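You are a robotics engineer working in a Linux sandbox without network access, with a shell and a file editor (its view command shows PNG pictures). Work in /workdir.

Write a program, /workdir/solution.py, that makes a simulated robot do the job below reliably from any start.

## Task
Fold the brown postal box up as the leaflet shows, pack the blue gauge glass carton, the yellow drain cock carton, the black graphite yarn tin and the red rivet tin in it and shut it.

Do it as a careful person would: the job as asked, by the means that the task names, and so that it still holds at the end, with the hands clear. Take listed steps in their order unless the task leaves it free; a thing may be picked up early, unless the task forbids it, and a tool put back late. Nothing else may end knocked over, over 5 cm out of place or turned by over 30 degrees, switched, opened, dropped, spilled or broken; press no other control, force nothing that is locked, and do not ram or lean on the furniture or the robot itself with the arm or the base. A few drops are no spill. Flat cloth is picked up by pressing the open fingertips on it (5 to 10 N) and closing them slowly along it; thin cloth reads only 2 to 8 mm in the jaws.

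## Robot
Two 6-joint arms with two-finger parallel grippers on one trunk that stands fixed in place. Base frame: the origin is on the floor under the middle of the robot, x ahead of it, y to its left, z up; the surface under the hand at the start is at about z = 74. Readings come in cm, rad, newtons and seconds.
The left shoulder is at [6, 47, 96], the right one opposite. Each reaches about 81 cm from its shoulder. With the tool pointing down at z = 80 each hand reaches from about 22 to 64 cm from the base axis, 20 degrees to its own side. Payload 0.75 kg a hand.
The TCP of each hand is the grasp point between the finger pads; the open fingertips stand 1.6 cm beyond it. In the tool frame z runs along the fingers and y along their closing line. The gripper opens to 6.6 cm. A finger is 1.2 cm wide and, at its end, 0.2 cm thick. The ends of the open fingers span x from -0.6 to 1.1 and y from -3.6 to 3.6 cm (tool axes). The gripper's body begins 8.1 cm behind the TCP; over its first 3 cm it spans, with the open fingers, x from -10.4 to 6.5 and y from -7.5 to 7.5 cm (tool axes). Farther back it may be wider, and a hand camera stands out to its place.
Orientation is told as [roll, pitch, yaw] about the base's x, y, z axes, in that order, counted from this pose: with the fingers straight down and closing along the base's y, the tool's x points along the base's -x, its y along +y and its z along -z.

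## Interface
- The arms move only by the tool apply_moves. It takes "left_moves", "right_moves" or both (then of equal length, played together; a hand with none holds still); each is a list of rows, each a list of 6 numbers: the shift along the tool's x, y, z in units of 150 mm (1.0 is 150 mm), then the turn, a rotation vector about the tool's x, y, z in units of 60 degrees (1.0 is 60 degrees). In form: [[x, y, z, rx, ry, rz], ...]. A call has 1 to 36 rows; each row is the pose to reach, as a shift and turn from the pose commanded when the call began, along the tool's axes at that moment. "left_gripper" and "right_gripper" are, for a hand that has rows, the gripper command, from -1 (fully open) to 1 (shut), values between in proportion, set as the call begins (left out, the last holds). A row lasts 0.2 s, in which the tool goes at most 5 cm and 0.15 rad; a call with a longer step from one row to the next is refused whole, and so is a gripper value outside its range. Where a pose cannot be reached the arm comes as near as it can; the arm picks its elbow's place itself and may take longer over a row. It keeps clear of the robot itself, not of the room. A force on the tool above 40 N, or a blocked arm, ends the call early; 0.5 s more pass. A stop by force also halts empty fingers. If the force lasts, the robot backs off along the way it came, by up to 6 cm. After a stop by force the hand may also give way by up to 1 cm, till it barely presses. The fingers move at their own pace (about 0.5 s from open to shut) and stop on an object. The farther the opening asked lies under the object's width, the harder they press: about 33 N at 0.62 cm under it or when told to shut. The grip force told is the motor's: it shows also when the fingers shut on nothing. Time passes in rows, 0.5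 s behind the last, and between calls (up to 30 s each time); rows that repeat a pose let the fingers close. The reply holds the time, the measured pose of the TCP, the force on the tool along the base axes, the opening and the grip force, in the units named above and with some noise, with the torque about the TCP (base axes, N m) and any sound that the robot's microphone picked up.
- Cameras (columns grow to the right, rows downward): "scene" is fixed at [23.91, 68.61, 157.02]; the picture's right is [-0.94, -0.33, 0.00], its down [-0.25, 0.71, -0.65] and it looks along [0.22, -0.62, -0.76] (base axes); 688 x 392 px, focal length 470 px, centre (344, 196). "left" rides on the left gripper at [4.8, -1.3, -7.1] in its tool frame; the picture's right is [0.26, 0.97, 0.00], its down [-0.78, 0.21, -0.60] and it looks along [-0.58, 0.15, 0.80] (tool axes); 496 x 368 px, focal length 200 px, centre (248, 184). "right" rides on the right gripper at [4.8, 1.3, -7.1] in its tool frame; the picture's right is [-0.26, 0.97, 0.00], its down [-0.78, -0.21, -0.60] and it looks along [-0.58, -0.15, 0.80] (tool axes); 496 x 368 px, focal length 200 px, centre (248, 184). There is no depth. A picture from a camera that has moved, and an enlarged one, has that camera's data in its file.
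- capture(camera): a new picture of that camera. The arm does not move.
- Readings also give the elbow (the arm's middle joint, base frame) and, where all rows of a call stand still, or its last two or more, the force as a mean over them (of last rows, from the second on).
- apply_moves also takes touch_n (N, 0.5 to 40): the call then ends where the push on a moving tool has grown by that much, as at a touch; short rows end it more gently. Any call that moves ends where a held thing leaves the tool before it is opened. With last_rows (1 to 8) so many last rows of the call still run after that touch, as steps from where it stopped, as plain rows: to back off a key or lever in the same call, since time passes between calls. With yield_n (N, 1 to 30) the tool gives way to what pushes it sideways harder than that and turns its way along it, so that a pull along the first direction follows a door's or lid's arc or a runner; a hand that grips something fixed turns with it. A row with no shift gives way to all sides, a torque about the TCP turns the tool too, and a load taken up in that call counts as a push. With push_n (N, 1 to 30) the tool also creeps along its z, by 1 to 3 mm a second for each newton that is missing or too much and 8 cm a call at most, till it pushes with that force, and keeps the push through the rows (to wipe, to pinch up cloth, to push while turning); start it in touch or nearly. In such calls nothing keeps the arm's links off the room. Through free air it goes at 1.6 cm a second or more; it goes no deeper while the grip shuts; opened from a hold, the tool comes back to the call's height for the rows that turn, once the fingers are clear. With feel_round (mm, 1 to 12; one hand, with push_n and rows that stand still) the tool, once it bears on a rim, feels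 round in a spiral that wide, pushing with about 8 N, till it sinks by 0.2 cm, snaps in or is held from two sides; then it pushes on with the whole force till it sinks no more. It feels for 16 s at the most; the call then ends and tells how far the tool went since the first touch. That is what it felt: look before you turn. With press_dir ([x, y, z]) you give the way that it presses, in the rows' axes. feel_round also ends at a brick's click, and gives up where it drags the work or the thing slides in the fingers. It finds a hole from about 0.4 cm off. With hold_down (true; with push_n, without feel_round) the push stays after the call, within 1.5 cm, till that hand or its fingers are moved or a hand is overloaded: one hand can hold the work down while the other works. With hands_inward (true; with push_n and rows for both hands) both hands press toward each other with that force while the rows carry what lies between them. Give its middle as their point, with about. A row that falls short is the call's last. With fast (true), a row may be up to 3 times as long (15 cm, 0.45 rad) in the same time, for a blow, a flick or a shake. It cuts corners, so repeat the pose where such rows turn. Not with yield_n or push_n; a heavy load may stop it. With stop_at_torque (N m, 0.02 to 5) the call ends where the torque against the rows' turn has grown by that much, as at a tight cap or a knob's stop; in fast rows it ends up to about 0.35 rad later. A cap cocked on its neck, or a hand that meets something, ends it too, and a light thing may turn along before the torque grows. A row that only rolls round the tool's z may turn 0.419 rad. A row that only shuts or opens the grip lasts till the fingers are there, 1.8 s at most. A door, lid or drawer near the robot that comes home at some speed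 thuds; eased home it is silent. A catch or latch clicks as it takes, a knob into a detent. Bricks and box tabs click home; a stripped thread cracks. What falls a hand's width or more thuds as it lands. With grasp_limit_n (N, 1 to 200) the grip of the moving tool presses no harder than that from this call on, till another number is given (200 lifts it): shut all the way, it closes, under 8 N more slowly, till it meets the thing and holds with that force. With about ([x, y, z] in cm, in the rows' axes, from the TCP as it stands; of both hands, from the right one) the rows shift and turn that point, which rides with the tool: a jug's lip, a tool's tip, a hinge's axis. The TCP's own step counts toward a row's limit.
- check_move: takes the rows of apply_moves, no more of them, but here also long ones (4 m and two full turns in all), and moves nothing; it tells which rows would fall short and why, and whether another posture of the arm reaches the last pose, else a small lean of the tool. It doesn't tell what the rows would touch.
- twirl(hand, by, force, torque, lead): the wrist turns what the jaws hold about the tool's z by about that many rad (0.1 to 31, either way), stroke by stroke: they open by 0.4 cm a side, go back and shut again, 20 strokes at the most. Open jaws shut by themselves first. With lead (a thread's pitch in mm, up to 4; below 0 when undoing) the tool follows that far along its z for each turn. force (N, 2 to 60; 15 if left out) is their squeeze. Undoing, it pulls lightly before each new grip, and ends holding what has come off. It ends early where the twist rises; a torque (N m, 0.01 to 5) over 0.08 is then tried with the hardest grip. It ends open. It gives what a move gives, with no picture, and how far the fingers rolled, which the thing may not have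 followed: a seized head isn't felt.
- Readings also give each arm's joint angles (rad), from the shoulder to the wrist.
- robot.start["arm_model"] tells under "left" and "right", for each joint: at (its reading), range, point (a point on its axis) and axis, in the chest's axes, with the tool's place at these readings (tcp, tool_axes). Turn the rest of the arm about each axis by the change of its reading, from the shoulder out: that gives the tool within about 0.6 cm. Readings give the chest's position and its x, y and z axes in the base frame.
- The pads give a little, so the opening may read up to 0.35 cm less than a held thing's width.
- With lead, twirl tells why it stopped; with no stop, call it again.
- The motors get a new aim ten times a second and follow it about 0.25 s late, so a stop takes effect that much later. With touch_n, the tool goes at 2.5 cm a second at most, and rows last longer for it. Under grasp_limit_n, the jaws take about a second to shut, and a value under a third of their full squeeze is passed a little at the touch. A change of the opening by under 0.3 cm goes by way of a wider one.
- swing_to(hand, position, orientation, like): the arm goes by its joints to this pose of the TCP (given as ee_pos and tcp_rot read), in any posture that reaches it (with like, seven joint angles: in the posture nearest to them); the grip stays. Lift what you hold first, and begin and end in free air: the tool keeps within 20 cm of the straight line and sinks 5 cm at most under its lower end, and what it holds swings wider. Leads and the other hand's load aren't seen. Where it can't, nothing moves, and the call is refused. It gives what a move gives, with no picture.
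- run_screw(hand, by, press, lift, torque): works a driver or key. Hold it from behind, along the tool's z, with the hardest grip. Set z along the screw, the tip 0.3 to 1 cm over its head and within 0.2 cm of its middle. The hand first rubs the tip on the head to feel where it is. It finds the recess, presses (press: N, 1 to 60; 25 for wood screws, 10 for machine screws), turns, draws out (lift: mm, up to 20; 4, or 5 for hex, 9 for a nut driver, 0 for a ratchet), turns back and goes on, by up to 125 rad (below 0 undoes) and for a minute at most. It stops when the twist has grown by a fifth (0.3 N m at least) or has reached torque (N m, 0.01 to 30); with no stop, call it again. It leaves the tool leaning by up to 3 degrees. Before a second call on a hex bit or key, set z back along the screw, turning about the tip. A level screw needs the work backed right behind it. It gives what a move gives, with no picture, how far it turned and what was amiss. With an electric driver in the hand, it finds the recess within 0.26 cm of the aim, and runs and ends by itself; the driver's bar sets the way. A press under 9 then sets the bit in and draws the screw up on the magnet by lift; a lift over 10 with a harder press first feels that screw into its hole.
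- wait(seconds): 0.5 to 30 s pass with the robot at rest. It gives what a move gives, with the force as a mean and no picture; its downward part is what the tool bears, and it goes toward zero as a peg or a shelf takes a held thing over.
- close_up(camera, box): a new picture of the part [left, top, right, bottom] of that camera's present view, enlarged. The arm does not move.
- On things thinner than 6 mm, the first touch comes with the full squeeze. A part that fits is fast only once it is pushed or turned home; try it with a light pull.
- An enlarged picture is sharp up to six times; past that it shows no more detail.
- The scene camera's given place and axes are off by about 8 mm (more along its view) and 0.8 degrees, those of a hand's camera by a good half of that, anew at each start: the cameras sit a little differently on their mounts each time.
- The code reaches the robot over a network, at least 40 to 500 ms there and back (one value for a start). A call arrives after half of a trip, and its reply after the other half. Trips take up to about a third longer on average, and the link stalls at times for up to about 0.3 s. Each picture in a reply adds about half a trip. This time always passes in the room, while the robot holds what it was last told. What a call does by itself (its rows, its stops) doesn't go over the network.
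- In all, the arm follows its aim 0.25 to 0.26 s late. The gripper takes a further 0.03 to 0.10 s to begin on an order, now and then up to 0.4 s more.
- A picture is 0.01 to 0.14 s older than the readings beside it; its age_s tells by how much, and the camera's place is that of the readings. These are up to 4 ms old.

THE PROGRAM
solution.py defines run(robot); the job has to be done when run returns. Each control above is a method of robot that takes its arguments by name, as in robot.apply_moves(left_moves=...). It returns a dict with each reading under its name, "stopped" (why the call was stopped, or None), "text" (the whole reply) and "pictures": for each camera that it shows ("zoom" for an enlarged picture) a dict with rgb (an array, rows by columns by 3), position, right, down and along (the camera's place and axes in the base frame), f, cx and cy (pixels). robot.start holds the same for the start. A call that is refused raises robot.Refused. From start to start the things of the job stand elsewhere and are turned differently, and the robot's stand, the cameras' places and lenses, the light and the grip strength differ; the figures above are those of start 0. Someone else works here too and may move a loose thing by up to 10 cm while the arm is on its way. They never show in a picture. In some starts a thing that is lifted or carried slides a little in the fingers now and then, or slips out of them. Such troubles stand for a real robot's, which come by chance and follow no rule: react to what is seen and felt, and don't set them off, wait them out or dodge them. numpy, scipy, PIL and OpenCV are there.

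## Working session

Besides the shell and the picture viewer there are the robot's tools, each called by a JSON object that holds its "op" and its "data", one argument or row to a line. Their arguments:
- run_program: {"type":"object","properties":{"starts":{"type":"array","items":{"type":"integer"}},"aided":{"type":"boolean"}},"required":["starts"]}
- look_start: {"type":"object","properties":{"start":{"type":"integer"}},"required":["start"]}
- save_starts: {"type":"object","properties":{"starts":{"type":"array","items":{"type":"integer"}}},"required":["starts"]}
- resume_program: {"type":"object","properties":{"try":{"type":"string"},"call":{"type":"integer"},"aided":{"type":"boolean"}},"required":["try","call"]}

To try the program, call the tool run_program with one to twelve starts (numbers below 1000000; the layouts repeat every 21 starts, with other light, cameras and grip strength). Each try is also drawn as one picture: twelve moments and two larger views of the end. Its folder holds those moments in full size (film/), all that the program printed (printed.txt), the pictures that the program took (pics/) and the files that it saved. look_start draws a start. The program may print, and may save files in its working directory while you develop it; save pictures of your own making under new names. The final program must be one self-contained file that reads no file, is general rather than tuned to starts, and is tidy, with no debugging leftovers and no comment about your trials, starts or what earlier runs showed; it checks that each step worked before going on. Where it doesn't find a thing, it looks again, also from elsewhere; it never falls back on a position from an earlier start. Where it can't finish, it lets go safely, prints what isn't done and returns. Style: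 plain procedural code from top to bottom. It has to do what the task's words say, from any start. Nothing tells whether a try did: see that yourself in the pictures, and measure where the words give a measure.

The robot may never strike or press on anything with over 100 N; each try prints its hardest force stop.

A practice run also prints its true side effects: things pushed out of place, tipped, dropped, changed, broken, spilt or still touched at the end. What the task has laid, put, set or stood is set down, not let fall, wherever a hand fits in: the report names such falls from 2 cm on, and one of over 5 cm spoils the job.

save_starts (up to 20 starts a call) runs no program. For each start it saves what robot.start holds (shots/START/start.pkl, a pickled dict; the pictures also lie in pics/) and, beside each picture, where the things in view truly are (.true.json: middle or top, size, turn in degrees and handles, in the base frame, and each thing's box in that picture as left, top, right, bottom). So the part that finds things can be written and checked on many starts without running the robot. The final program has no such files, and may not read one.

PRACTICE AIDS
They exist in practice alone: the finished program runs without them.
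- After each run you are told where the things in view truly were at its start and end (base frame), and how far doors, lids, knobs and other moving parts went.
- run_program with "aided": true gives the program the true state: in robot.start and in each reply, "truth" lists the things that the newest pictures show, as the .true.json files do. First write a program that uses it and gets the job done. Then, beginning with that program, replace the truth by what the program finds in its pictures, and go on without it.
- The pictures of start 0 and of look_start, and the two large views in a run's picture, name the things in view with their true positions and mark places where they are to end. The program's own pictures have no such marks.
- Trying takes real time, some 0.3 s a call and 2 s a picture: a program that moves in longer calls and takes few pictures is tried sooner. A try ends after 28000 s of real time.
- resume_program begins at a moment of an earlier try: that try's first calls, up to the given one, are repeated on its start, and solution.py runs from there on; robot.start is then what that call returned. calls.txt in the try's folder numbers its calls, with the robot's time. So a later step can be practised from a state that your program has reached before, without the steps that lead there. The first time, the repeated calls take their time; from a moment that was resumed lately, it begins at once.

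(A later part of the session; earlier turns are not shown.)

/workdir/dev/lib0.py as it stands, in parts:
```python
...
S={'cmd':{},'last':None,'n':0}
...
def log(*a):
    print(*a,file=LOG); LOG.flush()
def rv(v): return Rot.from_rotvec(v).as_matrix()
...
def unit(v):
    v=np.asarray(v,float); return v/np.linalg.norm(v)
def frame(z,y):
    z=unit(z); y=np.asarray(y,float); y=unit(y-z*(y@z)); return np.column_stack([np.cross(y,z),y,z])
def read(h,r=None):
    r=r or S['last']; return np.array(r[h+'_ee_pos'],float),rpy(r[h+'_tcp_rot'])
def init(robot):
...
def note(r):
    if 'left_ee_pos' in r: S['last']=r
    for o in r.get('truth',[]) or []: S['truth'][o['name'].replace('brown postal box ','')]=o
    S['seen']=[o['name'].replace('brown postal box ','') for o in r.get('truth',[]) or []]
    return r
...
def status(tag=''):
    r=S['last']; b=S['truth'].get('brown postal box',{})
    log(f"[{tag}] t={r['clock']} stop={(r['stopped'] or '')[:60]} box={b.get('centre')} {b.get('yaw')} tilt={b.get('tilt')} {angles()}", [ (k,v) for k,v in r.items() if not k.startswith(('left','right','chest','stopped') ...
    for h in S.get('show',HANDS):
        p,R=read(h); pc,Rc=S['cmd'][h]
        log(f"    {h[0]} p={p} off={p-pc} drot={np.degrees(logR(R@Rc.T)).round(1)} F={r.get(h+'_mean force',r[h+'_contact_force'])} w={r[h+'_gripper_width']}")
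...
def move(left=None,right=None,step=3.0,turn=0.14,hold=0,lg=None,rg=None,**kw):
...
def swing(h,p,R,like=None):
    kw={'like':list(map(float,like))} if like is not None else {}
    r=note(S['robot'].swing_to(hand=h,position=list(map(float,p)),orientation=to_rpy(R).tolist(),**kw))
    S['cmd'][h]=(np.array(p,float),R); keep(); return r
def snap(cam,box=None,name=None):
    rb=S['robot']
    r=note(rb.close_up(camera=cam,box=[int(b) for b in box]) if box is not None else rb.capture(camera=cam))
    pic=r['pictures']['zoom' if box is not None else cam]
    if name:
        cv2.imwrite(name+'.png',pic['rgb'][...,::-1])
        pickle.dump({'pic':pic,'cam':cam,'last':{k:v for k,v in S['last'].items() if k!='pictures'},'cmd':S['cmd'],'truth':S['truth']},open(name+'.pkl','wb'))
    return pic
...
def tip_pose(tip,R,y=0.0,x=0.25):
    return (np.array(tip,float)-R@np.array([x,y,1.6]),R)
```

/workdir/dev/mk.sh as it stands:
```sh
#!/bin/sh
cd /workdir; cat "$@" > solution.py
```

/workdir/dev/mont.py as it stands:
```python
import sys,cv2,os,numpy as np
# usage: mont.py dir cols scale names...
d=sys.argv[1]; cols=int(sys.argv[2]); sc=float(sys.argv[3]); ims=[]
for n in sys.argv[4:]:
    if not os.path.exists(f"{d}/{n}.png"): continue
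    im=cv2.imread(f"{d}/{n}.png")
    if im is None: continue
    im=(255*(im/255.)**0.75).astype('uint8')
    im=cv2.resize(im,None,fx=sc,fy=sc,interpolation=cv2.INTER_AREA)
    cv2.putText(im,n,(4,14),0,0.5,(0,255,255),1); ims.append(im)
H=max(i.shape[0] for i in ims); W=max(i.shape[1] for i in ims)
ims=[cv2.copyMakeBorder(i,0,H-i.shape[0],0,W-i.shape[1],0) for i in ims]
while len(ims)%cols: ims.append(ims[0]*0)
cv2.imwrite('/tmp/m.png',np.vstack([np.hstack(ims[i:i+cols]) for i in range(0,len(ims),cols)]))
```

```bash
cd /workdir; cat > dev/e2.py <<'E'
def run(robot):
    init(robot)
    d=unit([29.5,58,0]); t=np.radians(35)
    Rr=frame(d*np.sin(t)+[0,0,-np.cos(t)],[-d[1],d[0],0])
    def RL(phi):
        phi=np.radians(phi); return frame([0,-np.cos(phi),-np.sin(phi)],[0,np.sin(phi),-np.cos(phi)])
    swing('left',*tip_pose([35.6,37,82],RL(80),3.3))
    move(right=tip_pose([35.5,11.5,82],Rr),rg=1)
    move(right=tip_pose([35.5,11.5,74.6],Rr),step=1.5,hold=1)
    r=move(right=S['cmd']['right'],hold=8,push_n=18,press_dir=(Rr.T@[0,0,-1]).tolist(),hold_down=True)
    S['show']=['left']
    A=lambda:S['truth']['left side']['now']
    for k,(phi,over) in enumerate([(78,1.7),(50,1.5),(35,1.3)]):
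        R=rv([0,np.radians(3),0])@RL(phi)
        c=S['truth']['left side']['pivot']; e=c[1]+4.83+0.2
        move(left=[tip_pose([36,e+1.0,78],R,3.3),tip_pose([36,e+0.7,74.9],R,3.3)],step=2,hold=1)
        r=move(left=tip_pose([36,e+0.7,73.5],R,3.3),step=0.1,touch_n=3)
        snap('left',[275,130,357,191],name=f'a{k}_t')
        p,R=S['cmd']['left']; z=p[2]; p=tip_pose([36,e-over,74],R,3.3)[0]; p[2]=z
        r=move(left=(p,R),step=0.2,push_n=3,press_dir=(R.T@[0,0,-1]).tolist()); status(f'slide')
        snap('left',[275,130,357,191],name=f'a{k}_s')
        p=S['cmd']['left'][0].copy(); p[2]=read('left')[0][2]; S['cmd']['left']=(p.copy(),R)
        p1=read('left')[0]
        for j,aa in enumerate((0,3,6,9,12,15,20,25,30)):
            r=move(left=[(p+[0.3,-4.8*(1-np.cos(a)),4.8*np.sin(a)+1.0],R) for a in np.radians([aa])],step=0.2,hold=0)
            log(aa,A(),read('left')[0]-p1,read('left')[0]-S['cmd']['left'][0],r['left_contact_force'])
            snap('left',[275,130,357,191],name=f'a{k}_{j}')
            if aa>5 and A()<2: break
        p=S['cmd']['left'][0]
        move(left=(p+[0,4,0],R),step=1,hold=1); log('rel',A())
        if A()>2: break
E
dev/mk.sh dev/lib0.py dev/e2.py
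```

```text
(no output)
```

{"op": "run_program", "data": {
  "starts": [0],
  "aided": true
}}

```text
start 0: the program ran to its end; ended at 57 s after 48 calls; force stops 0; side effects: post box is still touched; picture: runs/015_start0/film.png
truly, at the start (base frame, cm): brown postal box middle [35.5, 17.5, 74.1], turned -90.0 degrees; blue gauge glass carton middle [42.8, -9.0, 76.0], turned -85.0 degrees; brown postal box inside top [35.7, 17.5, 74.3], turned -90.0 degrees; yellow drain cock carton middle [31.1, -9.5, 76.0], turned -85.0 degrees; black graphite yarn tin middle [43.6, -18.1, 75.9], turned -85.0 degrees; red rivet tin middle [31.9, -18.7, 75.9], turned -85.0 degrees; order board middle [36.9, -13.3, 74.5], turned -85.0 degrees; brown postal box front wall middle [25.5, 17.5, 74.1], turned to -0.0 degrees (shut 90.0, open 0.0); brown postal box wall top middle [22.7, 17.6, 74.1], turned to -0.0 degrees (shut 90.0, open 0.0); brown postal box right side middle [35.4, 4.9, 74.1], turned to 0.0 degrees (shut 90.0, open 0.0); brown postal box inner wall middle [20.0, 17.6, 74.1], turned to -0.0 degrees (shut 90.0, open 0.0); brown postal box right front ear middle [25.2, 5.0, 74.1], turned to -0.0 degrees (shut 90.0, open 0.0); brown postal box back wall middle [45.6, 17.4, 74.1], turned to -0.0 degrees (shut 90.0, open 0.0); brown postal box left side middle [35.7, 30.0, 74.1], turned to 0.0 degrees (shut 90.0, open 0.0); brown postal box left front ear middle [25.4, 30.1, 74.1], turned to -0.0 degrees (shut 90.0, open 0.0); brown postal box right back ear middle [45.5, 4.8, 74.1], turned to 0.0 degrees (shut 90.0, open 0.0)
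truly, at the end (base frame, cm): brown postal box middle [36.4, 18.7, 74.1], turned -91.0 degrees; blue gauge glass carton middle [42.8, -9.0, 76.0], turned -85.0 degrees; brown postal box inside top [36.6, 18.7, 74.3], turned -91.0 degrees; yellow drain cock carton middle [31.1, -9.5, 76.0], turned -85.0 degrees; black graphite yarn tin middle [43.6, -18.1, 75.9], turned -85.0 degrees; red rivet tin middle [31.9, -18.7, 75.9], turned -85.0 degrees; brown postal box left side middle [36.7, 31.3, 74.5], turned to 9.5 degrees (shut 90.0, open 0.0); brown postal box right side middle [36.1, 6.2, 74.2], turned to 0.1 degrees (shut 90.0, open 0.0); brown postal box front wall middle [26.4, 19.0, 74.2], turned to 0.0 degrees (shut 90.0, open 0.0); brown postal box right front ear middle [25.9, 6.4, 74.2], turned to 0.0 degrees (shut 90.0, open 0.0); brown postal box left front ear middle [26.5, 31.5, 74.5], turned to 0.0 degrees (shut 90.0, open 0.0); brown postal box left back ear middle [46.7, 31.0, 74.5], turned to 0.1 degrees (shut 90.0, open 0.0); brown postal box back wall middle [46.5, 18.5, 74.1], turned to 0.1 degrees (shut 90.0, open 0.0); brown postal box right back ear middle [46.2, 6.0, 74.2], turned to 0.1 degrees (shut 90.0, open 0.0); brown postal box wall top middle [23.6, 19.0, 74.2], turned to -0.0 degrees (shut 90.0, open 0.0); brown postal box inner wall middle [20.9, 19.1, 74.2], turned to -0.0 degrees (shut 90.0, open 0.0)
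truly, parts that move: brown postal box front wall turns from 90 (shut) to 0 (open) degrees: -0 at the start, -0 to -0 on the way, 0 at the end; brown postal box wall top turns from 90 (shut) to 0 (open) degrees: -0 at the start, -0 to -0 on the way, -0 at the end; brown postal box right side turns from 90 (shut) to 0 (open) degrees: 0 at the start, 0 to 0.1 on the way, 0.1 at the end; brown postal box inner wall turns from 90 (shut) to 0 (open) degrees: -0 at the start, -0 to -0 on the way, -0 at the end; brown postal box right front ear turns from 90 (shut) to 0 (open) degrees: -0 at the start, -0 to -0 on the way, 0 at the end; brown postal box back wall turns from 90 (shut) to 0 (open) degrees: -0 at the start, -0 to 0.1 on the way, 0.1 at the end; brown postal box left side turns from 90 (shut) to 0 (open) degrees: 0 at the start, 0 to 30.3 on the way, 9.5 at the end; brown postal box left front ear turns from 90 (shut) to 0 (open) degrees: -0 at the start, -0 to -0 on the way, 0 at the end
```

```bash
cd /workdir; D=$(ls -d runs/* | tail -1); cat $D/log.txt | cut -c1-200; python3 dev/mont.py $D 6 0.55 a0_t a0_s a0_0 a0_1 a0_2 a0_3 a1_t a1_s a1_0 a1_1 a1_2 a1_3 a2_t a2_s a2_0 a2_1 a2_2 a2_3
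```

```text
[slide] t=17.4 stop= box=[36.2, 18.6, 74.1] -91.0 tilt=0  
    l p=[36.54 30.7  76.29] off=[ 0.13  1.58 -0.06] drot=[0.8 0.6 1.8] F=[-12.4, 14.8, 9.4] w=6.61
0 2.2 [ 0.07 -0.04  0.18] [-0.1   1.54 -0.82] [-5.3, 9.8, -6.4]
3 3.5 [ 0.07 -0.02  0.29] [-0.1   1.56 -0.96] [-2.2, 9.6, -8.7]
6 5.6 [ 0.09 -0.06  0.44] [-0.08  1.54 -1.06] [1.5, 7.8, -10.6]
9 8.7 [ 0.09 -0.08  0.72] [-0.08  1.56 -1.03] [1.0, 8.5, -10.9]
12 11.1 [ 0.11 -0.13  0.91] [-0.06  1.55 -1.09] [0.6, 8.6, -11.4]
15 14.8 [ 0.11 -0.2   1.21] [-0.06  1.54 -1.03] [1.0, 8.2, -11.5]
20 0.5 [-0.32 -1.82  1.9 ] [-0.49  0.05 -0.74] [-0.6, 0.5, -7.5]
rel 0.5
[slide] t=39.6 stop= box=[36.4, 18.7, 74.1] -91.0 tilt=0  
    l p=[37.2  32.63 77.57] off=[ 0.78  1.79 -0.02] drot=[ 0.4 -0.5  2.4] F=[-1.0, 14.4, 8.9] w=6.58
0 1.4 [-0.25 -0.07  0.08] [ 0.23  1.72 -0.92] [0.0, 10.4, -9.1]
3 2.8 [-0.25 -0.09  0.33] [ 0.23  1.71 -0.92] [-1.0, 11.4, -7.7]
6 5.7 [-0.22 -0.13  0.61] [ 0.26  1.69 -0.89] [3.2, 10.7, -9.0]
9 8.1 [-0.21 -0.2   0.81] [ 0.27  1.65 -0.94] [2.2, 10.3, -9.6]
12 11.7 [-0.19 -0.26  1.09] [ 0.29  1.63 -0.91] [2.1, 10.9, -8.8]
15 13.3 [-0.18 -0.27  1.25] [ 0.3   1.68 -0.99] [2.0, 10.2, -10.2]
20 18.8 [-0.19 -0.44  1.72] [ 0.29  1.64 -0.92] [2.4, 10.4, -10.4]
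25 24.3 [-0.16 -0.63  2.14] [ 0.32  1.61 -0.89] [1.0, 9.5, -9.1]
30 29.9 [-0.15 -0.85  2.56] [ 0.33  1.58 -0.84] [0.1, 9.3, -8.0]
rel 9.5
```

View /tmp/m.png

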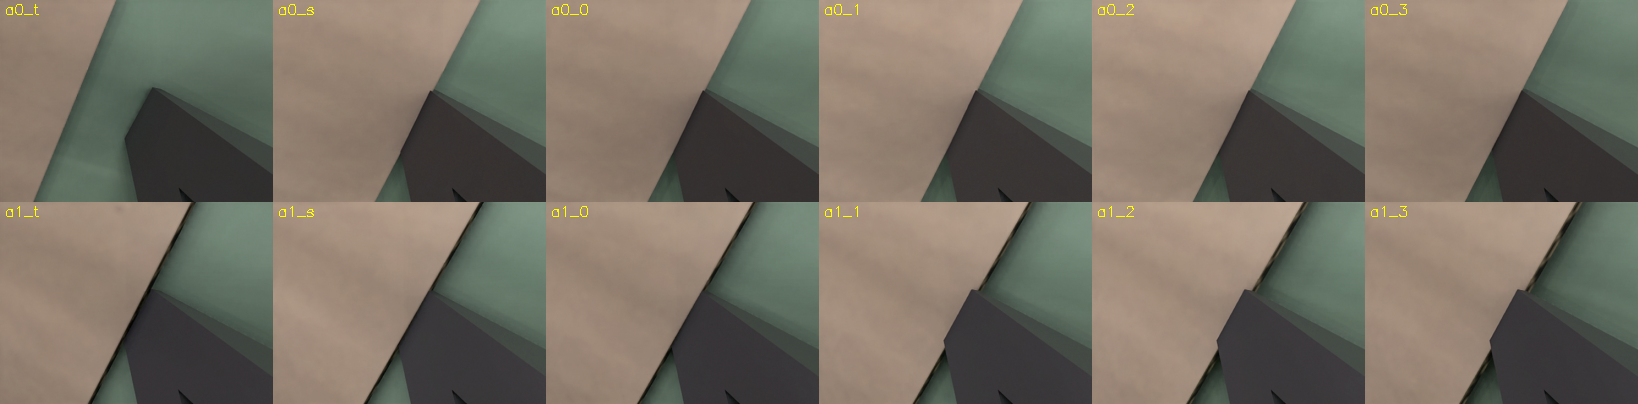

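```bash
cd /workdir; tail -2 runs/015_start0/calls.txt; cat > dev/e2.py <<'E'
RESUME='/workdir/runs/015_start0'
def run(robot):
    init(robot)
    def RL(phi):
        phi=np.radians(phi); return frame([0,-np.cos(phi),-np.sin(phi)],[0,np.sin(phi),-np.cos(phi)])
    S['show']=['left']
    A=lambda:S['truth']['left side']['now']
    h=S['truth']['left side']['pivot'][1]+0.2
    def P(r,a,phi,dz=0.6): return tip_pose([36.5,h+r*np.cos(np.radians(a)),74.15+dz+r*np.sin(np.radians(a))],RL(phi),3.3)
    move(left=[P(7,10,50),P(6,2,50,0.1)],step=1,hold=1)
    move(left=P(3.9,2,50,0.1),step=0.3,hold=1); status('under')
    move(left=[P(3.9,a,50) for a in (10,20,30,40)],step=0.5,hold=1); status('40')
    lo=20
    for i,top in enumerate((60,90,105,120,135,150,165)):
        aa=list(range(lo,top,10))+[top]
        move(left=[P(3.7,a+6,np.clip(a-20,50,85)) for a in aa],step=0.7,hold=1); a1=A(); F=S['last']['left_mean force']
        snap('left',name=f'a{i}')
        lo=top-55
        move(left=[P(3.7,a,np.clip(a-20,50,85),0.2) for a in range(top-10,lo-1,-10)],step=0.7,hold=1); log(top,'max',a1,F,'rel',A(),S['truth']['brown postal box']['centre'])
        if top in(90,135): note(robot.wait(seconds=25)); log('  w',A())
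E
dev/mk.sh dev/lib0.py dev/e2.py
```

```text
47 55.0 s close_up
48 56.9 s apply_moves
```

{"op": "resume_program", "data": {
  "try": "runs/015_start0",
  "call": 48,
  "aided": true
}}

```text
start 0: the program crashed; ended at 66 s after 4 calls; force stops 0; side effects: post box is still touched; post box left side is still touched; picture: runs/016_start0/film.png
truly, at the start (base frame, cm): brown postal box middle [35.5, 17.5, 74.1], turned -90.0 degrees; blue gauge glass carton middle [42.8, -9.0, 76.0], turned -85.0 degrees; brown postal box inside top [35.7, 17.5, 74.3], turned -90.0 degrees; yellow drain cock carton middle [31.1, -9.5, 76.0], turned -85.0 degrees; black graphite yarn tin middle [43.6, -18.1, 75.9], turned -85.0 degrees; red rivet tin middle [31.9, -18.7, 75.9], turned -85.0 degrees; order board middle [36.9, -13.3, 74.5], turned -85.0 degrees; brown postal box front wall middle [25.5, 17.5, 74.1], turned to -0.0 degrees (shut 90.0, open 0.0); brown postal box wall top middle [22.7, 17.6, 74.1], turned to -0.0 degrees (shut 90.0, open 0.0); brown postal box right side middle [35.4, 4.9, 74.1], turned to 0.0 degrees (shut 90.0, open 0.0); brown postal box inner wall middle [20.0, 17.6, 74.1], turned to -0.0 degrees (shut 90.0, open 0.0); brown postal box right front ear middle [25.2, 5.0, 74.1], turned to -0.0 degrees (shut 90.0, open 0.0); brown postal box back wall middle [45.6, 17.4, 74.1], turned to -0.0 degrees (shut 90.0, open 0.0); brown postal box left side middle [35.7, 30.0, 74.1], turned to 0.0 degrees (shut 90.0, open 0.0); brown postal box left front ear middle [25.4, 30.1, 74.1], turned to -0.0 degrees (shut 90.0, open 0.0); brown postal box right back ear middle [45.5, 4.8, 74.1], turned to 0.0 degrees (shut 90.0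, open 0.0)
truly, at the end (base frame, cm): brown postal box middle [36.4, 18.9, 74.2], turned -91.0 degrees; blue gauge glass carton middle [42.8, -9.0, 76.0], turned -85.0 degrees; brown postal box inside top [36.6, 18.9, 74.3], turned -91.0 degrees; yellow drain cock carton middle [31.1, -9.5, 76.0], turned -85.0 degrees; black graphite yarn tin middle [43.6, -18.1, 75.9], turned -85.0 degrees; red rivet tin middle [31.9, -18.7, 75.9], turned -85.0 degrees; brown postal box left side middle [36.6, 30.4, 76.1], turned to 54.4 degrees (shut 90.0, open 0.0); brown postal box right side middle [36.2, 6.3, 74.2], turned to 0.7 degrees (shut 90.0, open 0.0); brown postal box left front ear middle [26.4, 30.6, 76.1], turned to 0.0 degrees (shut 90.0, open 0.0); brown postal box left back ear middle [46.7, 30.2, 76.1], turned to 0.1 degrees (shut 90.0, open 0.0); brown postal box front wall middle [26.3, 19.0, 74.2], turned to 0.0 degrees (shut 90.0, open 0.0); brown postal box right front ear middle [25.9, 6.5, 74.2], turned to 0.0 degrees (shut 90.0, open 0.0); brown postal box right back ear middle [46.2, 6.1, 74.2], turned to 0.1 degrees (shut 90.0, open 0.0); brown postal box back wall middle [46.5, 18.7, 74.2], turned to 0.1 degrees (shut 90.0, open 0.0); brown postal box wall top middle [23.6, 19.1, 74.2], turned to -0.0 degrees (shut 90.0, open 0.0); brown postal box inner wall middle [20.9, 19.1, 74.2], turned to -0.0 degrees (shut 90.0, open 0.0)
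truly, parts that move: brown postal box front wall turns from 90 (shut) to 0 (open) degrees: -0 at the start, -0 to -0 on the way, 0 at the end; brown postal box wall top turns from 90 (shut) to 0 (open) degrees: -0 at the start, -0 to -0 on the way, -0 at the end; brown postal box right side turns from 90 (shut) to 0 (open) degrees: 0 at the start, 0 to 0.7 on the way, 0.7 at the end; brown postal box inner wall turns from 90 (shut) to 0 (open) degrees: -0 at the start, -0 to -0 on the way, -0 at the end; brown postal box right front ear turns from 90 (shut) to 0 (open) degrees: -0 at the start, -0 to -0 on the way, 0 at the end; brown postal box back wall turns from 90 (shut) to 0 (open) degrees: -0 at the start, -0 to 0.2 on the way, 0.1 at the end; brown postal box left side turns from 90 (shut) to 0 (open) degrees: 0 at the start, 0 to 54.4 on the way, 54.4 at the end; brown postal box left front ear turns from 90 (shut) to 0 (open) degrees: -0 at the start, -0 to -0 on the way, 0 at the end
Traceback (most recent call last):
  File "solution.py", line 116, in run
    move(left=[P(3.7,a+6,np.clip(a-20,50,85)) for a in aa],step=0.7,hold=1); a1=A(); F=S['last']['left_mean force']
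                                                                                       ~~~~~~~~~^^^^^^^^^^^^^^^^^^^
KeyError: 'left_mean force'
```

```bash
cd /workdir; D=$(ls -d runs/* | tail -1); cat $D/log.txt | cut -c1-200; python3 dev/mont.py $D 4 0.7 a0 a1 a2 a3 a4 a5 a6
```

```text
resumed 56.9 56.9
[under] t=61.0 stop= box=[36.4, 18.8, 74.1] -91.0 tilt=0 ls=12 
    l p=[37.02 32.08 77.76] off=[0.27 0.58 0.03] drot=[ 0.3 -0.5  0.5] F=[-2.9, 4.0, 5.4] w=6.61
[40] t=63.8 stop= box=[36.4, 18.8, 74.3] -91.0 tilt=1 ls=36 rs=1 
    l p=[36.76 31.06 79.7 ] off=[ 0.01  0.47 -0.9 ] drot=[0.7 0.4 0.4] F=[8.5, 0.8, -12.9] w=6.61Traceback (most recent call last):
  File "/workdir/dev/mont.py", line 11, in <module>
    H=max(i.shape[0] for i in ims); W=max(i.shape[1] for i in ims)
ValueError: max() iterable argument is empty
```

```bash
cd /workdir && ls && ls dev runs && cat dev/lib0.py && cat dev/e2.py && cat dev/mk.sh dev/mont.py dev/rect.py
```

```text
dev
pics
runs
shots
solution.py
start0
dev:
e1.py
e2.py
lib0.py
mk.sh
mont.py
rect.py

runs:
002_start0
003_start0
004_start0
005_start0
006_start0
007_start0
008_start0
009_start0
010_start0
011_start0
012_start0
013_start0
014_start0
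015_start0
016_start0
import numpy as np, cv2, pickle, time
from scipy.spatial.transform import Rotation as Rot
np.set_printoptions(precision=2,suppress=True,linewidth=200)
HANDS=('left','right')
R0=np.diag([-1.,1.,-1.])
S={'cmd':{},'last':None,'n':0}
LOG=open('log.txt','w')
def log(*a):
    print(*a,file=LOG); LOG.flush()
def rv(v): return Rot.from_rotvec(v).as_matrix()
def logR(R): return Rot.from_matrix(R).as_rotvec()
def rpy(r): return Rot.from_euler('xyz',r).as_matrix()@R0
def to_rpy(R): return Rot.from_matrix(R@R0.T).as_euler('xyz')
def unit(v):
    v=np.asarray(v,float); return v/np.linalg.norm(v)
def frame(z,y):
    z=unit(z); y=np.asarray(y,float); y=unit(y-z*(y@z)); return np.column_stack([np.cross(y,z),y,z])
def read(h,r=None):
    r=r or S['last']; return np.array(r[h+'_ee_pos'],float),rpy(r[h+'_tcp_rot'])
def init(robot):
    S['robot']=robot; S['last']=robot.start
    for h in HANDS: S['cmd'][h]=read(h)
    S['truth']={}
    note(robot.start)
    if robot.start['clock']>0:
        st=pickle.load(open(RESUME+'/states.pkl','rb')); k=min(st,key=lambda c:abs(c-robot.start['clock']))
        S.update(pickle.loads(st[k])); log('resumed',k,robot.start['clock']); note(robot.start)
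        STATES.update({c:v for c,v in st.items() if c<=k})
STATES={}
def keep():
    STATES[S['last']['clock']]=pickle.dumps({k:v for k,v in S.items() if k not in('robot','last')})
    pickle.dump(STATES,open('states.pkl','wb'))
def note(r):
    if 'left_ee_pos' in r: S['last']=r
    for o in r.get('truth',[]) or []: S['truth'][o['name'].replace('brown postal box ','')]=o
    S['seen']=[o['name'].replace('brown postal box ','') for o in r.get('truth',[]) or []]
    return r
def angles():
    return ' '.join(f"{''.join(w[0] for w in k.split()) if k!='lid' else k}={S['truth'][k]['now']:.0f}" for k in sorted(S['seen']) if 'now' in S['truth'][k] and abs(S['truth'][k]['now'])>0.6)
def status(tag=''):
    r=S['last']; b=S['truth'].get('brown postal box',{})
    log(f"[{tag}] t={r['clock']} stop={(r['stopped'] or '')[:60]} box={b.get('centre')} {b.get('yaw')} tilt={b.get('tilt')} {angles()}", [ (k,v) for k,v in r.items() if not k.startswith(('left','right','chest','stopped')) and k not in('stopped','text','clock','pictures','truth','arm_model')] or '')
    for h in S.get('show',HANDS):
        p,R=read(h); pc,Rc=S['cmd'][h]
        log(f"    {h[0]} p={p} off={p-pc} drot={np.degrees(logR(R@Rc.T)).round(1)} F={r.get(h+'_mean force',r[h+'_contact_force'])} w={r[h+'_gripper_width']}")
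def densify(paths,step,turn):
    n=len(next(iter(paths.values()))); out={h:[] for h in paths}
    prev={h:S['cmd'][h] for h in paths}
    for i in range(n):
        k=1
        for h in paths:
            (p0,Ra),(p1,Rb)=prev[h],paths[h][i]
            k=max(k,int(np.ceil(np.linalg.norm(p1-p0)/step-1e-6)),int(np.ceil(np.linalg.norm(logR(Ra.T@Rb))/turn-1e-6)))
        for h in paths:
            (p0,Ra),(p1,Rb)=prev[h],paths[h][i]; w=logR(Ra.T@Rb)
            out[h]+=[(p0+(p1-p0)*j/k,Ra@rv(w*j/k)) for j in range(1,k+1)]
            prev[h]=paths[h][i]
    return out
def move(left=None,right=None,step=3.0,turn=0.14,hold=0,lg=None,rg=None,**kw):
    paths={h:([w] if isinstance(w,tuple) else list(w)) for h,w in(('left',left),('right',right)) if w is not None}
    paths={h:[(np.array(p,float),R) for p,R in w] for h,w in paths.items()}
    rows=densify(paths,step,turn)
    for h in rows: rows[h]+=[rows[h][-1]]*hold
    n=len(next(iter(rows.values())))
    for i in range(0,n,36):
        a=dict(kw)
        for h in rows:
            p0,Ra=S['cmd'][h]
            a[h+'_moves']=[[*(Ra.T@(p-p0)/15).tolist(),*(logR(Ra.T@R)/(np.pi/3)).tolist()] for p,R in rows[h][i:i+36]]
        if lg is not None: a['left_gripper']=lg
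        if rg is not None: a['right_gripper']=rg
        r=note(S['robot'].apply_moves(**a))
        for h in rows: S['cmd'][h]=rows[h][i:i+36][-1]
        if r['stopped']:
            for h in rows: S['cmd'][h]=read(h)
        keep()
        if r['stopped']: break
    return r
def swing(h,p,R,like=None):
    kw={'like':list(map(float,like))} if like is not None else {}
    r=note(S['robot'].swing_to(hand=h,position=list(map(float,p)),orientation=to_rpy(R).tolist(),**kw))
    S['cmd'][h]=(np.array(p,float),R); keep(); return r
def snap(cam,box=None,name=None):
    rb=S['robot']
    r=note(rb.close_up(camera=cam,box=[int(b) for b in box]) if box is not None else rb.capture(camera=cam))
    pic=r['pictures']['zoom' if box is not None else cam]
    if name:
        cv2.imwrite(name+'.png',pic['rgb'][...,::-1])
        pickle.dump({'pic':pic,'cam':cam,'last':{k:v for k,v in S['last'].items() if k!='pictures'},'cmd':S['cmd'],'truth':S['truth']},open(name+'.pkl','wb'))
    return pic
def proj(d,P):
    Q=np.asarray(P,float)-d['position']; z=Q@d['along']
    return np.stack([d['cx']+d['f']*(Q@d['right'])/z,d['cy']+d['f']*(Q@d['down'])/z],-1)
def scene_zoom(P,half,name):
    d=S.get('scenecam') or S['robot'].start['pictures'].get('scene') or snap('scene'); S['scenecam']={k:v for k,v in d.items() if k!='rgb'}
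    u,v=proj(d,P); k=half*d['f']/((np.asarray(P)-d['position'])@d['along'])
    return snap('scene',[max(0,u-k*1.75),max(0,v-k),min(688,u+k*1.75),min(392,v+k)],name)

def tip_pose(tip,R,y=0.0,x=0.25):
    return (np.array(tip,float)-R@np.array([x,y,1.6]),R)
RESUME='/workdir/runs/015_start0'
def run(robot):
    init(robot)
    def RL(phi):
        phi=np.radians(phi); return frame([0,-np.cos(phi),-np.sin(phi)],[0,np.sin(phi),-np.cos(phi)])
    S['show']=['left']
    A=lambda:S['truth']['left side']['now']
    h=S['truth']['left side']['pivot'][1]+0.2
    def P(r,a,phi,dz=0.6): return tip_pose([36.5,h+r*np.cos(np.radians(a)),74.15+dz+r*np.sin(np.radians(a))],RL(phi),3.3)
    move(left=[P(7,10,50),P(6,2,50,0.1)],step=1,hold=1)
    move(left=P(3.9,2,50,0.1),step=0.3,hold=1); status('under')
    move(left=[P(3.9,a,50) for a in (10,20,30,40)],step=0.5,hold=1); status('40')
    lo=20
    for i,top in enumerate((60,90,105,120,135,150,165)):
        aa=list(range(lo,top,10))+[top]
        move(left=[P(3.7,a+6,np.clip(a-20,50,85)) for a in aa],step=0.7,hold=1); a1=A(); F=S['last']['left_mean force']
        snap('left',name=f'a{i}')
        lo=top-55
        move(left=[P(3.7,a,np.clip(a-20,50,85),0.2) for a in range(top-10,lo-1,-10)],step=0.7,hold=1); log(top,'max',a1,F,'rel',A(),S['truth']['brown postal box']['centre'])
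        if top in(90,135): note(robot.wait(seconds=25)); log('  w',A())
#!/bin/sh
cd /workdir; cat "$@" > solution.py
import sys,cv2,os,numpy as np
# usage: mont.py dir cols scale names...
d=sys.argv[1]; cols=int(sys.argv[2]); sc=float(sys.argv[3]); ims=[]
for n in sys.argv[4:]:
    if not os.path.exists(f"{d}/{n}.png"): continue
    im=cv2.imread(f"{d}/{n}.png")
    if im is None: continue
    im=(255*(im/255.)**0.75).astype('uint8')
    im=cv2.resize(im,None,fx=sc,fy=sc,interpolation=cv2.INTER_AREA)
    cv2.putText(im,n,(4,14),0,0.5,(0,255,255),1); ims.append(im)
H=max(i.shape[0] for i in ims); W=max(i.shape[1] for i in ims)
ims=[cv2.copyMakeBorder(i,0,H-i.shape[0],0,W-i.shape[1],0) for i in ims]
while len(ims)%cols: ims.append(ims[0]*0)
cv2.imwrite('/tmp/m.png',np.vstack([np.hstack(ims[i:i+cols]) for i in range(0,len(ims),cols)]))
import json,numpy as np,cv2,sys
def load(p):
    d=json.load(open(p+'.json')); d['rgb']=cv2.imread(p+'.png')
    for k in('position','right','down','along'): d[k]=np.array(d[k])
    return d
def proj(d,P):
    Q=P-d['position']; z=Q@d['along']
    return np.stack([d['cx']+d['f']*(Q@d['right'])/z,d['cy']+d['f']*(Q@d['down'])/z],-1)
def rectify(d,x0,x1,y0,y1,z,s):
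    X,Y=np.meshgrid(np.arange(x0,x1,1/s),np.arange(y1,y0,-1/s))
    uv=proj(d,np.stack([X,Y,np.full_like(X,z)],-1)).astype('float32')-0.5
    return cv2.remap(d['rgb'],uv[...,0],uv[...,1],cv2.INTER_CUBIC)
```

View /workdir/start0/pics/000_scene.png

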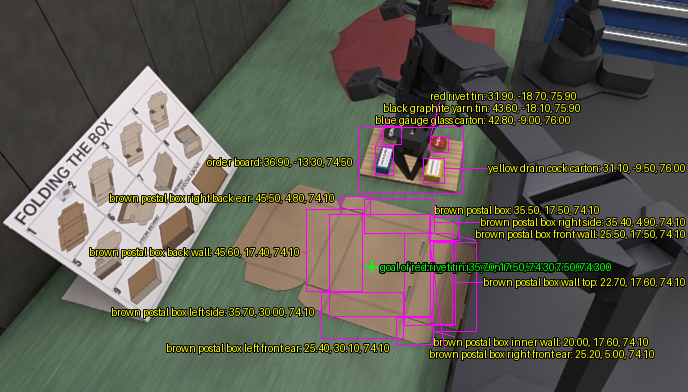

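```bash
cd /workdir && sed -i "s/F=S\['last'\]\['left_mean force'\]/F=S['last']['left_contact_force']/" dev/e2.py && sh dev/mk.sh dev/lib0.py dev/e2.py && ls runs/005_start0 pics runs/015_start0 && cat runs/015_start0/calls.txt | tail -20 && cat runs/016_start0/log.txt
```

```text
pics:

runs/005_start0:
calls.txt
f0.pkl
f0.png
f1.pkl
f1.png
f2.pkl
f2.png
f3.pkl
f3.png
f4.pkl
f4.png
f5.pkl
f5.png
film
film.png
g1.pkl
g1.png
g2.pkl
g2.png
g3.pkl
g3.png
g4.pkl
g4.png
g5.pkl
g5.png
l1.pkl
l1.png
l2.pkl
l2.png
l3.pkl
l3.png
l4.pkl
l4.png
l5.pkl
l5.png
log.txt
pics
printed.txt
s0.pkl
s0.png
s1.pkl
s1.png
s2.pkl
s2.png
s3.pkl
s3.png
s4.pkl
s4.png
s5.pkl
s5.png
s6.pkl
s6.png
s7.pkl
s7.png
sall.pkl
sall.png
solution.py

runs/015_start0:
a0_0.pkl
a0_0.png
a0_1.pkl
a0_1.png
a0_2.pkl
a0_2.png
a0_3.pkl
a0_3.png
a0_4.pkl
a0_4.png
a0_5.pkl
a0_5.png
a0_6.pkl
a0_6.png
a0_s.pkl
a0_s.png
a0_t.pkl
a0_t.png
a1_0.pkl
a1_0.png
a1_1.pkl
a1_1.png
a1_2.pkl
a1_2.png
a1_3.pkl
a1_3.png
a1_4.pkl
a1_4.png
a1_5.pkl
a1_5.png
a1_6.pkl
a1_6.png
a1_7.pkl
a1_7.png
a1_8.pkl
a1_8.png
a1_s.pkl
a1_s.png
a1_t.pkl
a1_t.png
calls.txt
film
film.png
log.txt
pics
printed.txt
solution.py
states.pkl
29 39.8 s close_up
30 41.9 s apply_moves
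31 42.2 s close_up
32 43.4 s apply_moves
33 43.7 s close_up
34 45.0 s apply_moves
35 45.2 s close_up
36 46.5 s apply_moves
37 46.7 s close_up
38 48.0 s apply_moves
39 48.3 s close_up
40 49.6 s apply_moves
41 49.8 s close_up
42 51.3 s apply_moves
43 51.5 s close_up
44 53.0 s apply_moves
45 53.2 s close_up
46 54.7 s apply_moves
47 55.0 s close_up
48 56.9 s apply_moves
resumed 56.9 56.9
[under] t=61.0 stop= box=[36.4, 18.8, 74.1] -91.0 tilt=0 ls=12 
    l p=[37.02 32.08 77.76] off=[0.27 0.58 0.03] drot=[ 0.3 -0.5  0.5] F=[-2.9, 4.0, 5.4] w=6.61
[40] t=63.8 stop= box=[36.4, 18.8, 74.3] -91.0 tilt=1 ls=36 rs=1 
    l p=[36.76 31.06 79.7 ] off=[ 0.01  0.47 -0.9 ] drot=[0.7 0.4 0.4] F=[8.5, 0.8, -12.9] w=6.61
```

{"op": "resume_program", "data": {
  "try": "runs/015_start0",
  "call": 48,
  "aided": true
}}

```text
start 0: the program ran to its end; ended at 157 s after 26 calls; force stops 0; side effects: post box is still touched; post box left side is still touched; picture: runs/017_start0/film.png
truly, at the start (base frame, cm): brown postal box middle [35.5, 17.5, 74.1], turned -90.0 degrees; blue gauge glass carton middle [42.8, -9.0, 76.0], turned -85.0 degrees; brown postal box inside top [35.7, 17.5, 74.3], turned -90.0 degrees; yellow drain cock carton middle [31.1, -9.5, 76.0], turned -85.0 degrees; black graphite yarn tin middle [43.6, -18.1, 75.9], turned -85.0 degrees; red rivet tin middle [31.9, -18.7, 75.9], turned -85.0 degrees; order board middle [36.9, -13.3, 74.5], turned -85.0 degrees; brown postal box front wall middle [25.5, 17.5, 74.1], turned to -0.0 degrees (shut 90.0, open 0.0); brown postal box wall top middle [22.7, 17.6, 74.1], turned to -0.0 degrees (shut 90.0, open 0.0); brown postal box right side middle [35.4, 4.9, 74.1], turned to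 0.0 degrees (shut 90.0, open 0.0); brown postal box inner wall middle [20.0, 17.6, 74.1], turned to -0.0 degrees (shut 90.0, open 0.0); brown postal box right front ear middle [25.2, 5.0, 74.1], turned to -0.0 degrees (shut 90.0, open 0.0); brown postal box back wall middle [45.6, 17.4, 74.1], turned to -0.0 degrees (shut 90.0, open 0.0); brown postal box left side middle [35.7, 30.0, 74.1], turned to 0.0 degrees (shut 90.0, open 0.0); brown postal box left front ear middle [25.4, 30.1, 74.1], turned to -0.0 degrees (shut 90.0, open 0.0); brown postal box right back ear middle [45.5, 4.8, 74.1], turned to 0.0 degrees (shut 90.0, open 0.0)
truly, at the end (base frame, cm): brown postal box middle [36.6, 19.1, 74.1], turned -91.0 degrees; blue gauge glass carton middle [42.8, -9.0, 76.0], turned -85.0 degrees; brown postal box inside top [36.8, 19.1, 74.3], turned -91.0 degrees; yellow drain cock carton middle [31.1, -9.5, 76.0], turned -85.0 degrees; black graphite yarn tin middle [43.6, -18.1, 75.9], turned -85.0 degrees; brown postal box left side middle [36.8, 28.0, 76.2], turned to 122.0 degrees (shut 90.0, open 0.0); brown postal box right side middle [36.4, 6.6, 74.2], turned to 0.7 degrees (shut 90.0, open 0.0); brown postal box left back ear middle [46.5, 29.0, 76.9], turned to -31.9 degrees (shut 90.0, open 0.0); brown postal box left front ear middle [27.1, 29.6, 77.0], turned to -31.9 degrees (shut 90.0, open 0.0); brown postal box front wall middle [26.6, 19.4, 74.2], turned to 0.0 degrees (shut 90.0, open 0.0); brown postal box right front ear middle [26.1, 6.8, 74.2], turned to 0.0 degrees (shut 90.0, open 0.0); brown postal box back wall middle [46.7, 18.9, 74.1], turned to 0.1 degrees (shut 90.0, open 0.0); brown postal box right back ear middle [46.4,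 6.4, 74.2], turned to 0.1 degrees (shut 90.0, open 0.0); brown postal box wall top middle [23.8, 19.4, 74.2], turned to -0.0 degrees (shut 90.0, open 0.0); brown postal box inner wall middle [21.1, 19.5, 74.2], turned to -0.0 degrees (shut 90.0, open 0.0); brown postal box lid middle [56.3, 18.7, 74.2], turned to -0.1 degrees (shut 90.0, open 0.0)
truly, parts that move: brown postal box front wall turns from 90 (shut) to 0 (open) degrees: -0 at the start, -0 to -0 on the way, 0 at the end; brown postal box wall top turns from 90 (shut) to 0 (open) degrees: -0 at the start, -0 to -0 on the way, -0 at the end; brown postal box right side turns from 90 (shut) to 0 (open) degrees: 0 at the start, 0 to 0.8 on the way, 0.7 at the end; brown postal box inner wall turns from 90 (shut) to 0 (open) degrees: -0 at the start, -0 to -0 on the way, -0 at the end; brown postal box right front ear turns from 90 (shut) to 0 (open) degrees: -0 at the start, -0 to -0 on the way, 0 at the end; brown postal box back wall turns from 90 (shut) to 0 (open) degrees: -0 at the start, -0 to 0.2 on the way, 0.1 at the end; brown postal box left side turns from 90 (shut) to 0 (open) degrees: 0 at the start, 0 to 150.9 on the way, 122 at the end; brown postal box left front ear turns from 90 (shut) to 0 (open) degrees: -0 at the start, -39.7 to -0 on the way, -31.9 at the end
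```

```bash
cd /workdir && cat runs/017_start0/log.txt; python3 dev/mont.py runs/017_start0 3 0.8 a0 a1 a2 a3 a4 a5 a6
```

```text
resumed 56.9 56.9
[under] t=61.0 stop= box=[36.4, 18.8, 74.1] -91.0 tilt=0 ls=12 
    l p=[37.02 32.08 77.76] off=[0.27 0.58 0.03] drot=[ 0.3 -0.5  0.5] F=[-2.9, 4.0, 5.4] w=6.61
[40] t=63.7 stop= box=[36.4, 18.8, 74.3] -91.0 tilt=1 ls=36 rs=1 
    l p=[36.76 31.06 79.71] off=[ 0.01  0.47 -0.89] drot=[0.7 0.4 0.4] F=[8.5, 0.8, -12.9] w=6.61
60 max 54.3 [2.7, 4.7, -11.9] rel 27.4 [36.5, 18.9, 74.1]
90 max 83.0 [-6.1, 6.2, -5.8] rel 50.2 [36.5, 18.9, 74.1]
  w 49.2
105 max 100.7 [-10.2, 9.2, 2.5] rel 66.3 [36.5, 19.0, 74.1]
120 max 116.0 [-10.8, 8.5, 5.1] rel 80.9 [36.6, 19.1, 74.1]
135 max 130.4 [-8.8, 8.7, 4.8] rel 89.9 [36.6, 19.1, 74.1]
  w 89.7
150 max 140.7 [-8.2, 9.9, 14.1] rel 103.2 [36.6, 19.1, 74.1]
165 max 148.8 [-14.3, 12.1, 28.4] rel 122.7 [36.6, 19.1, 74.1]
```

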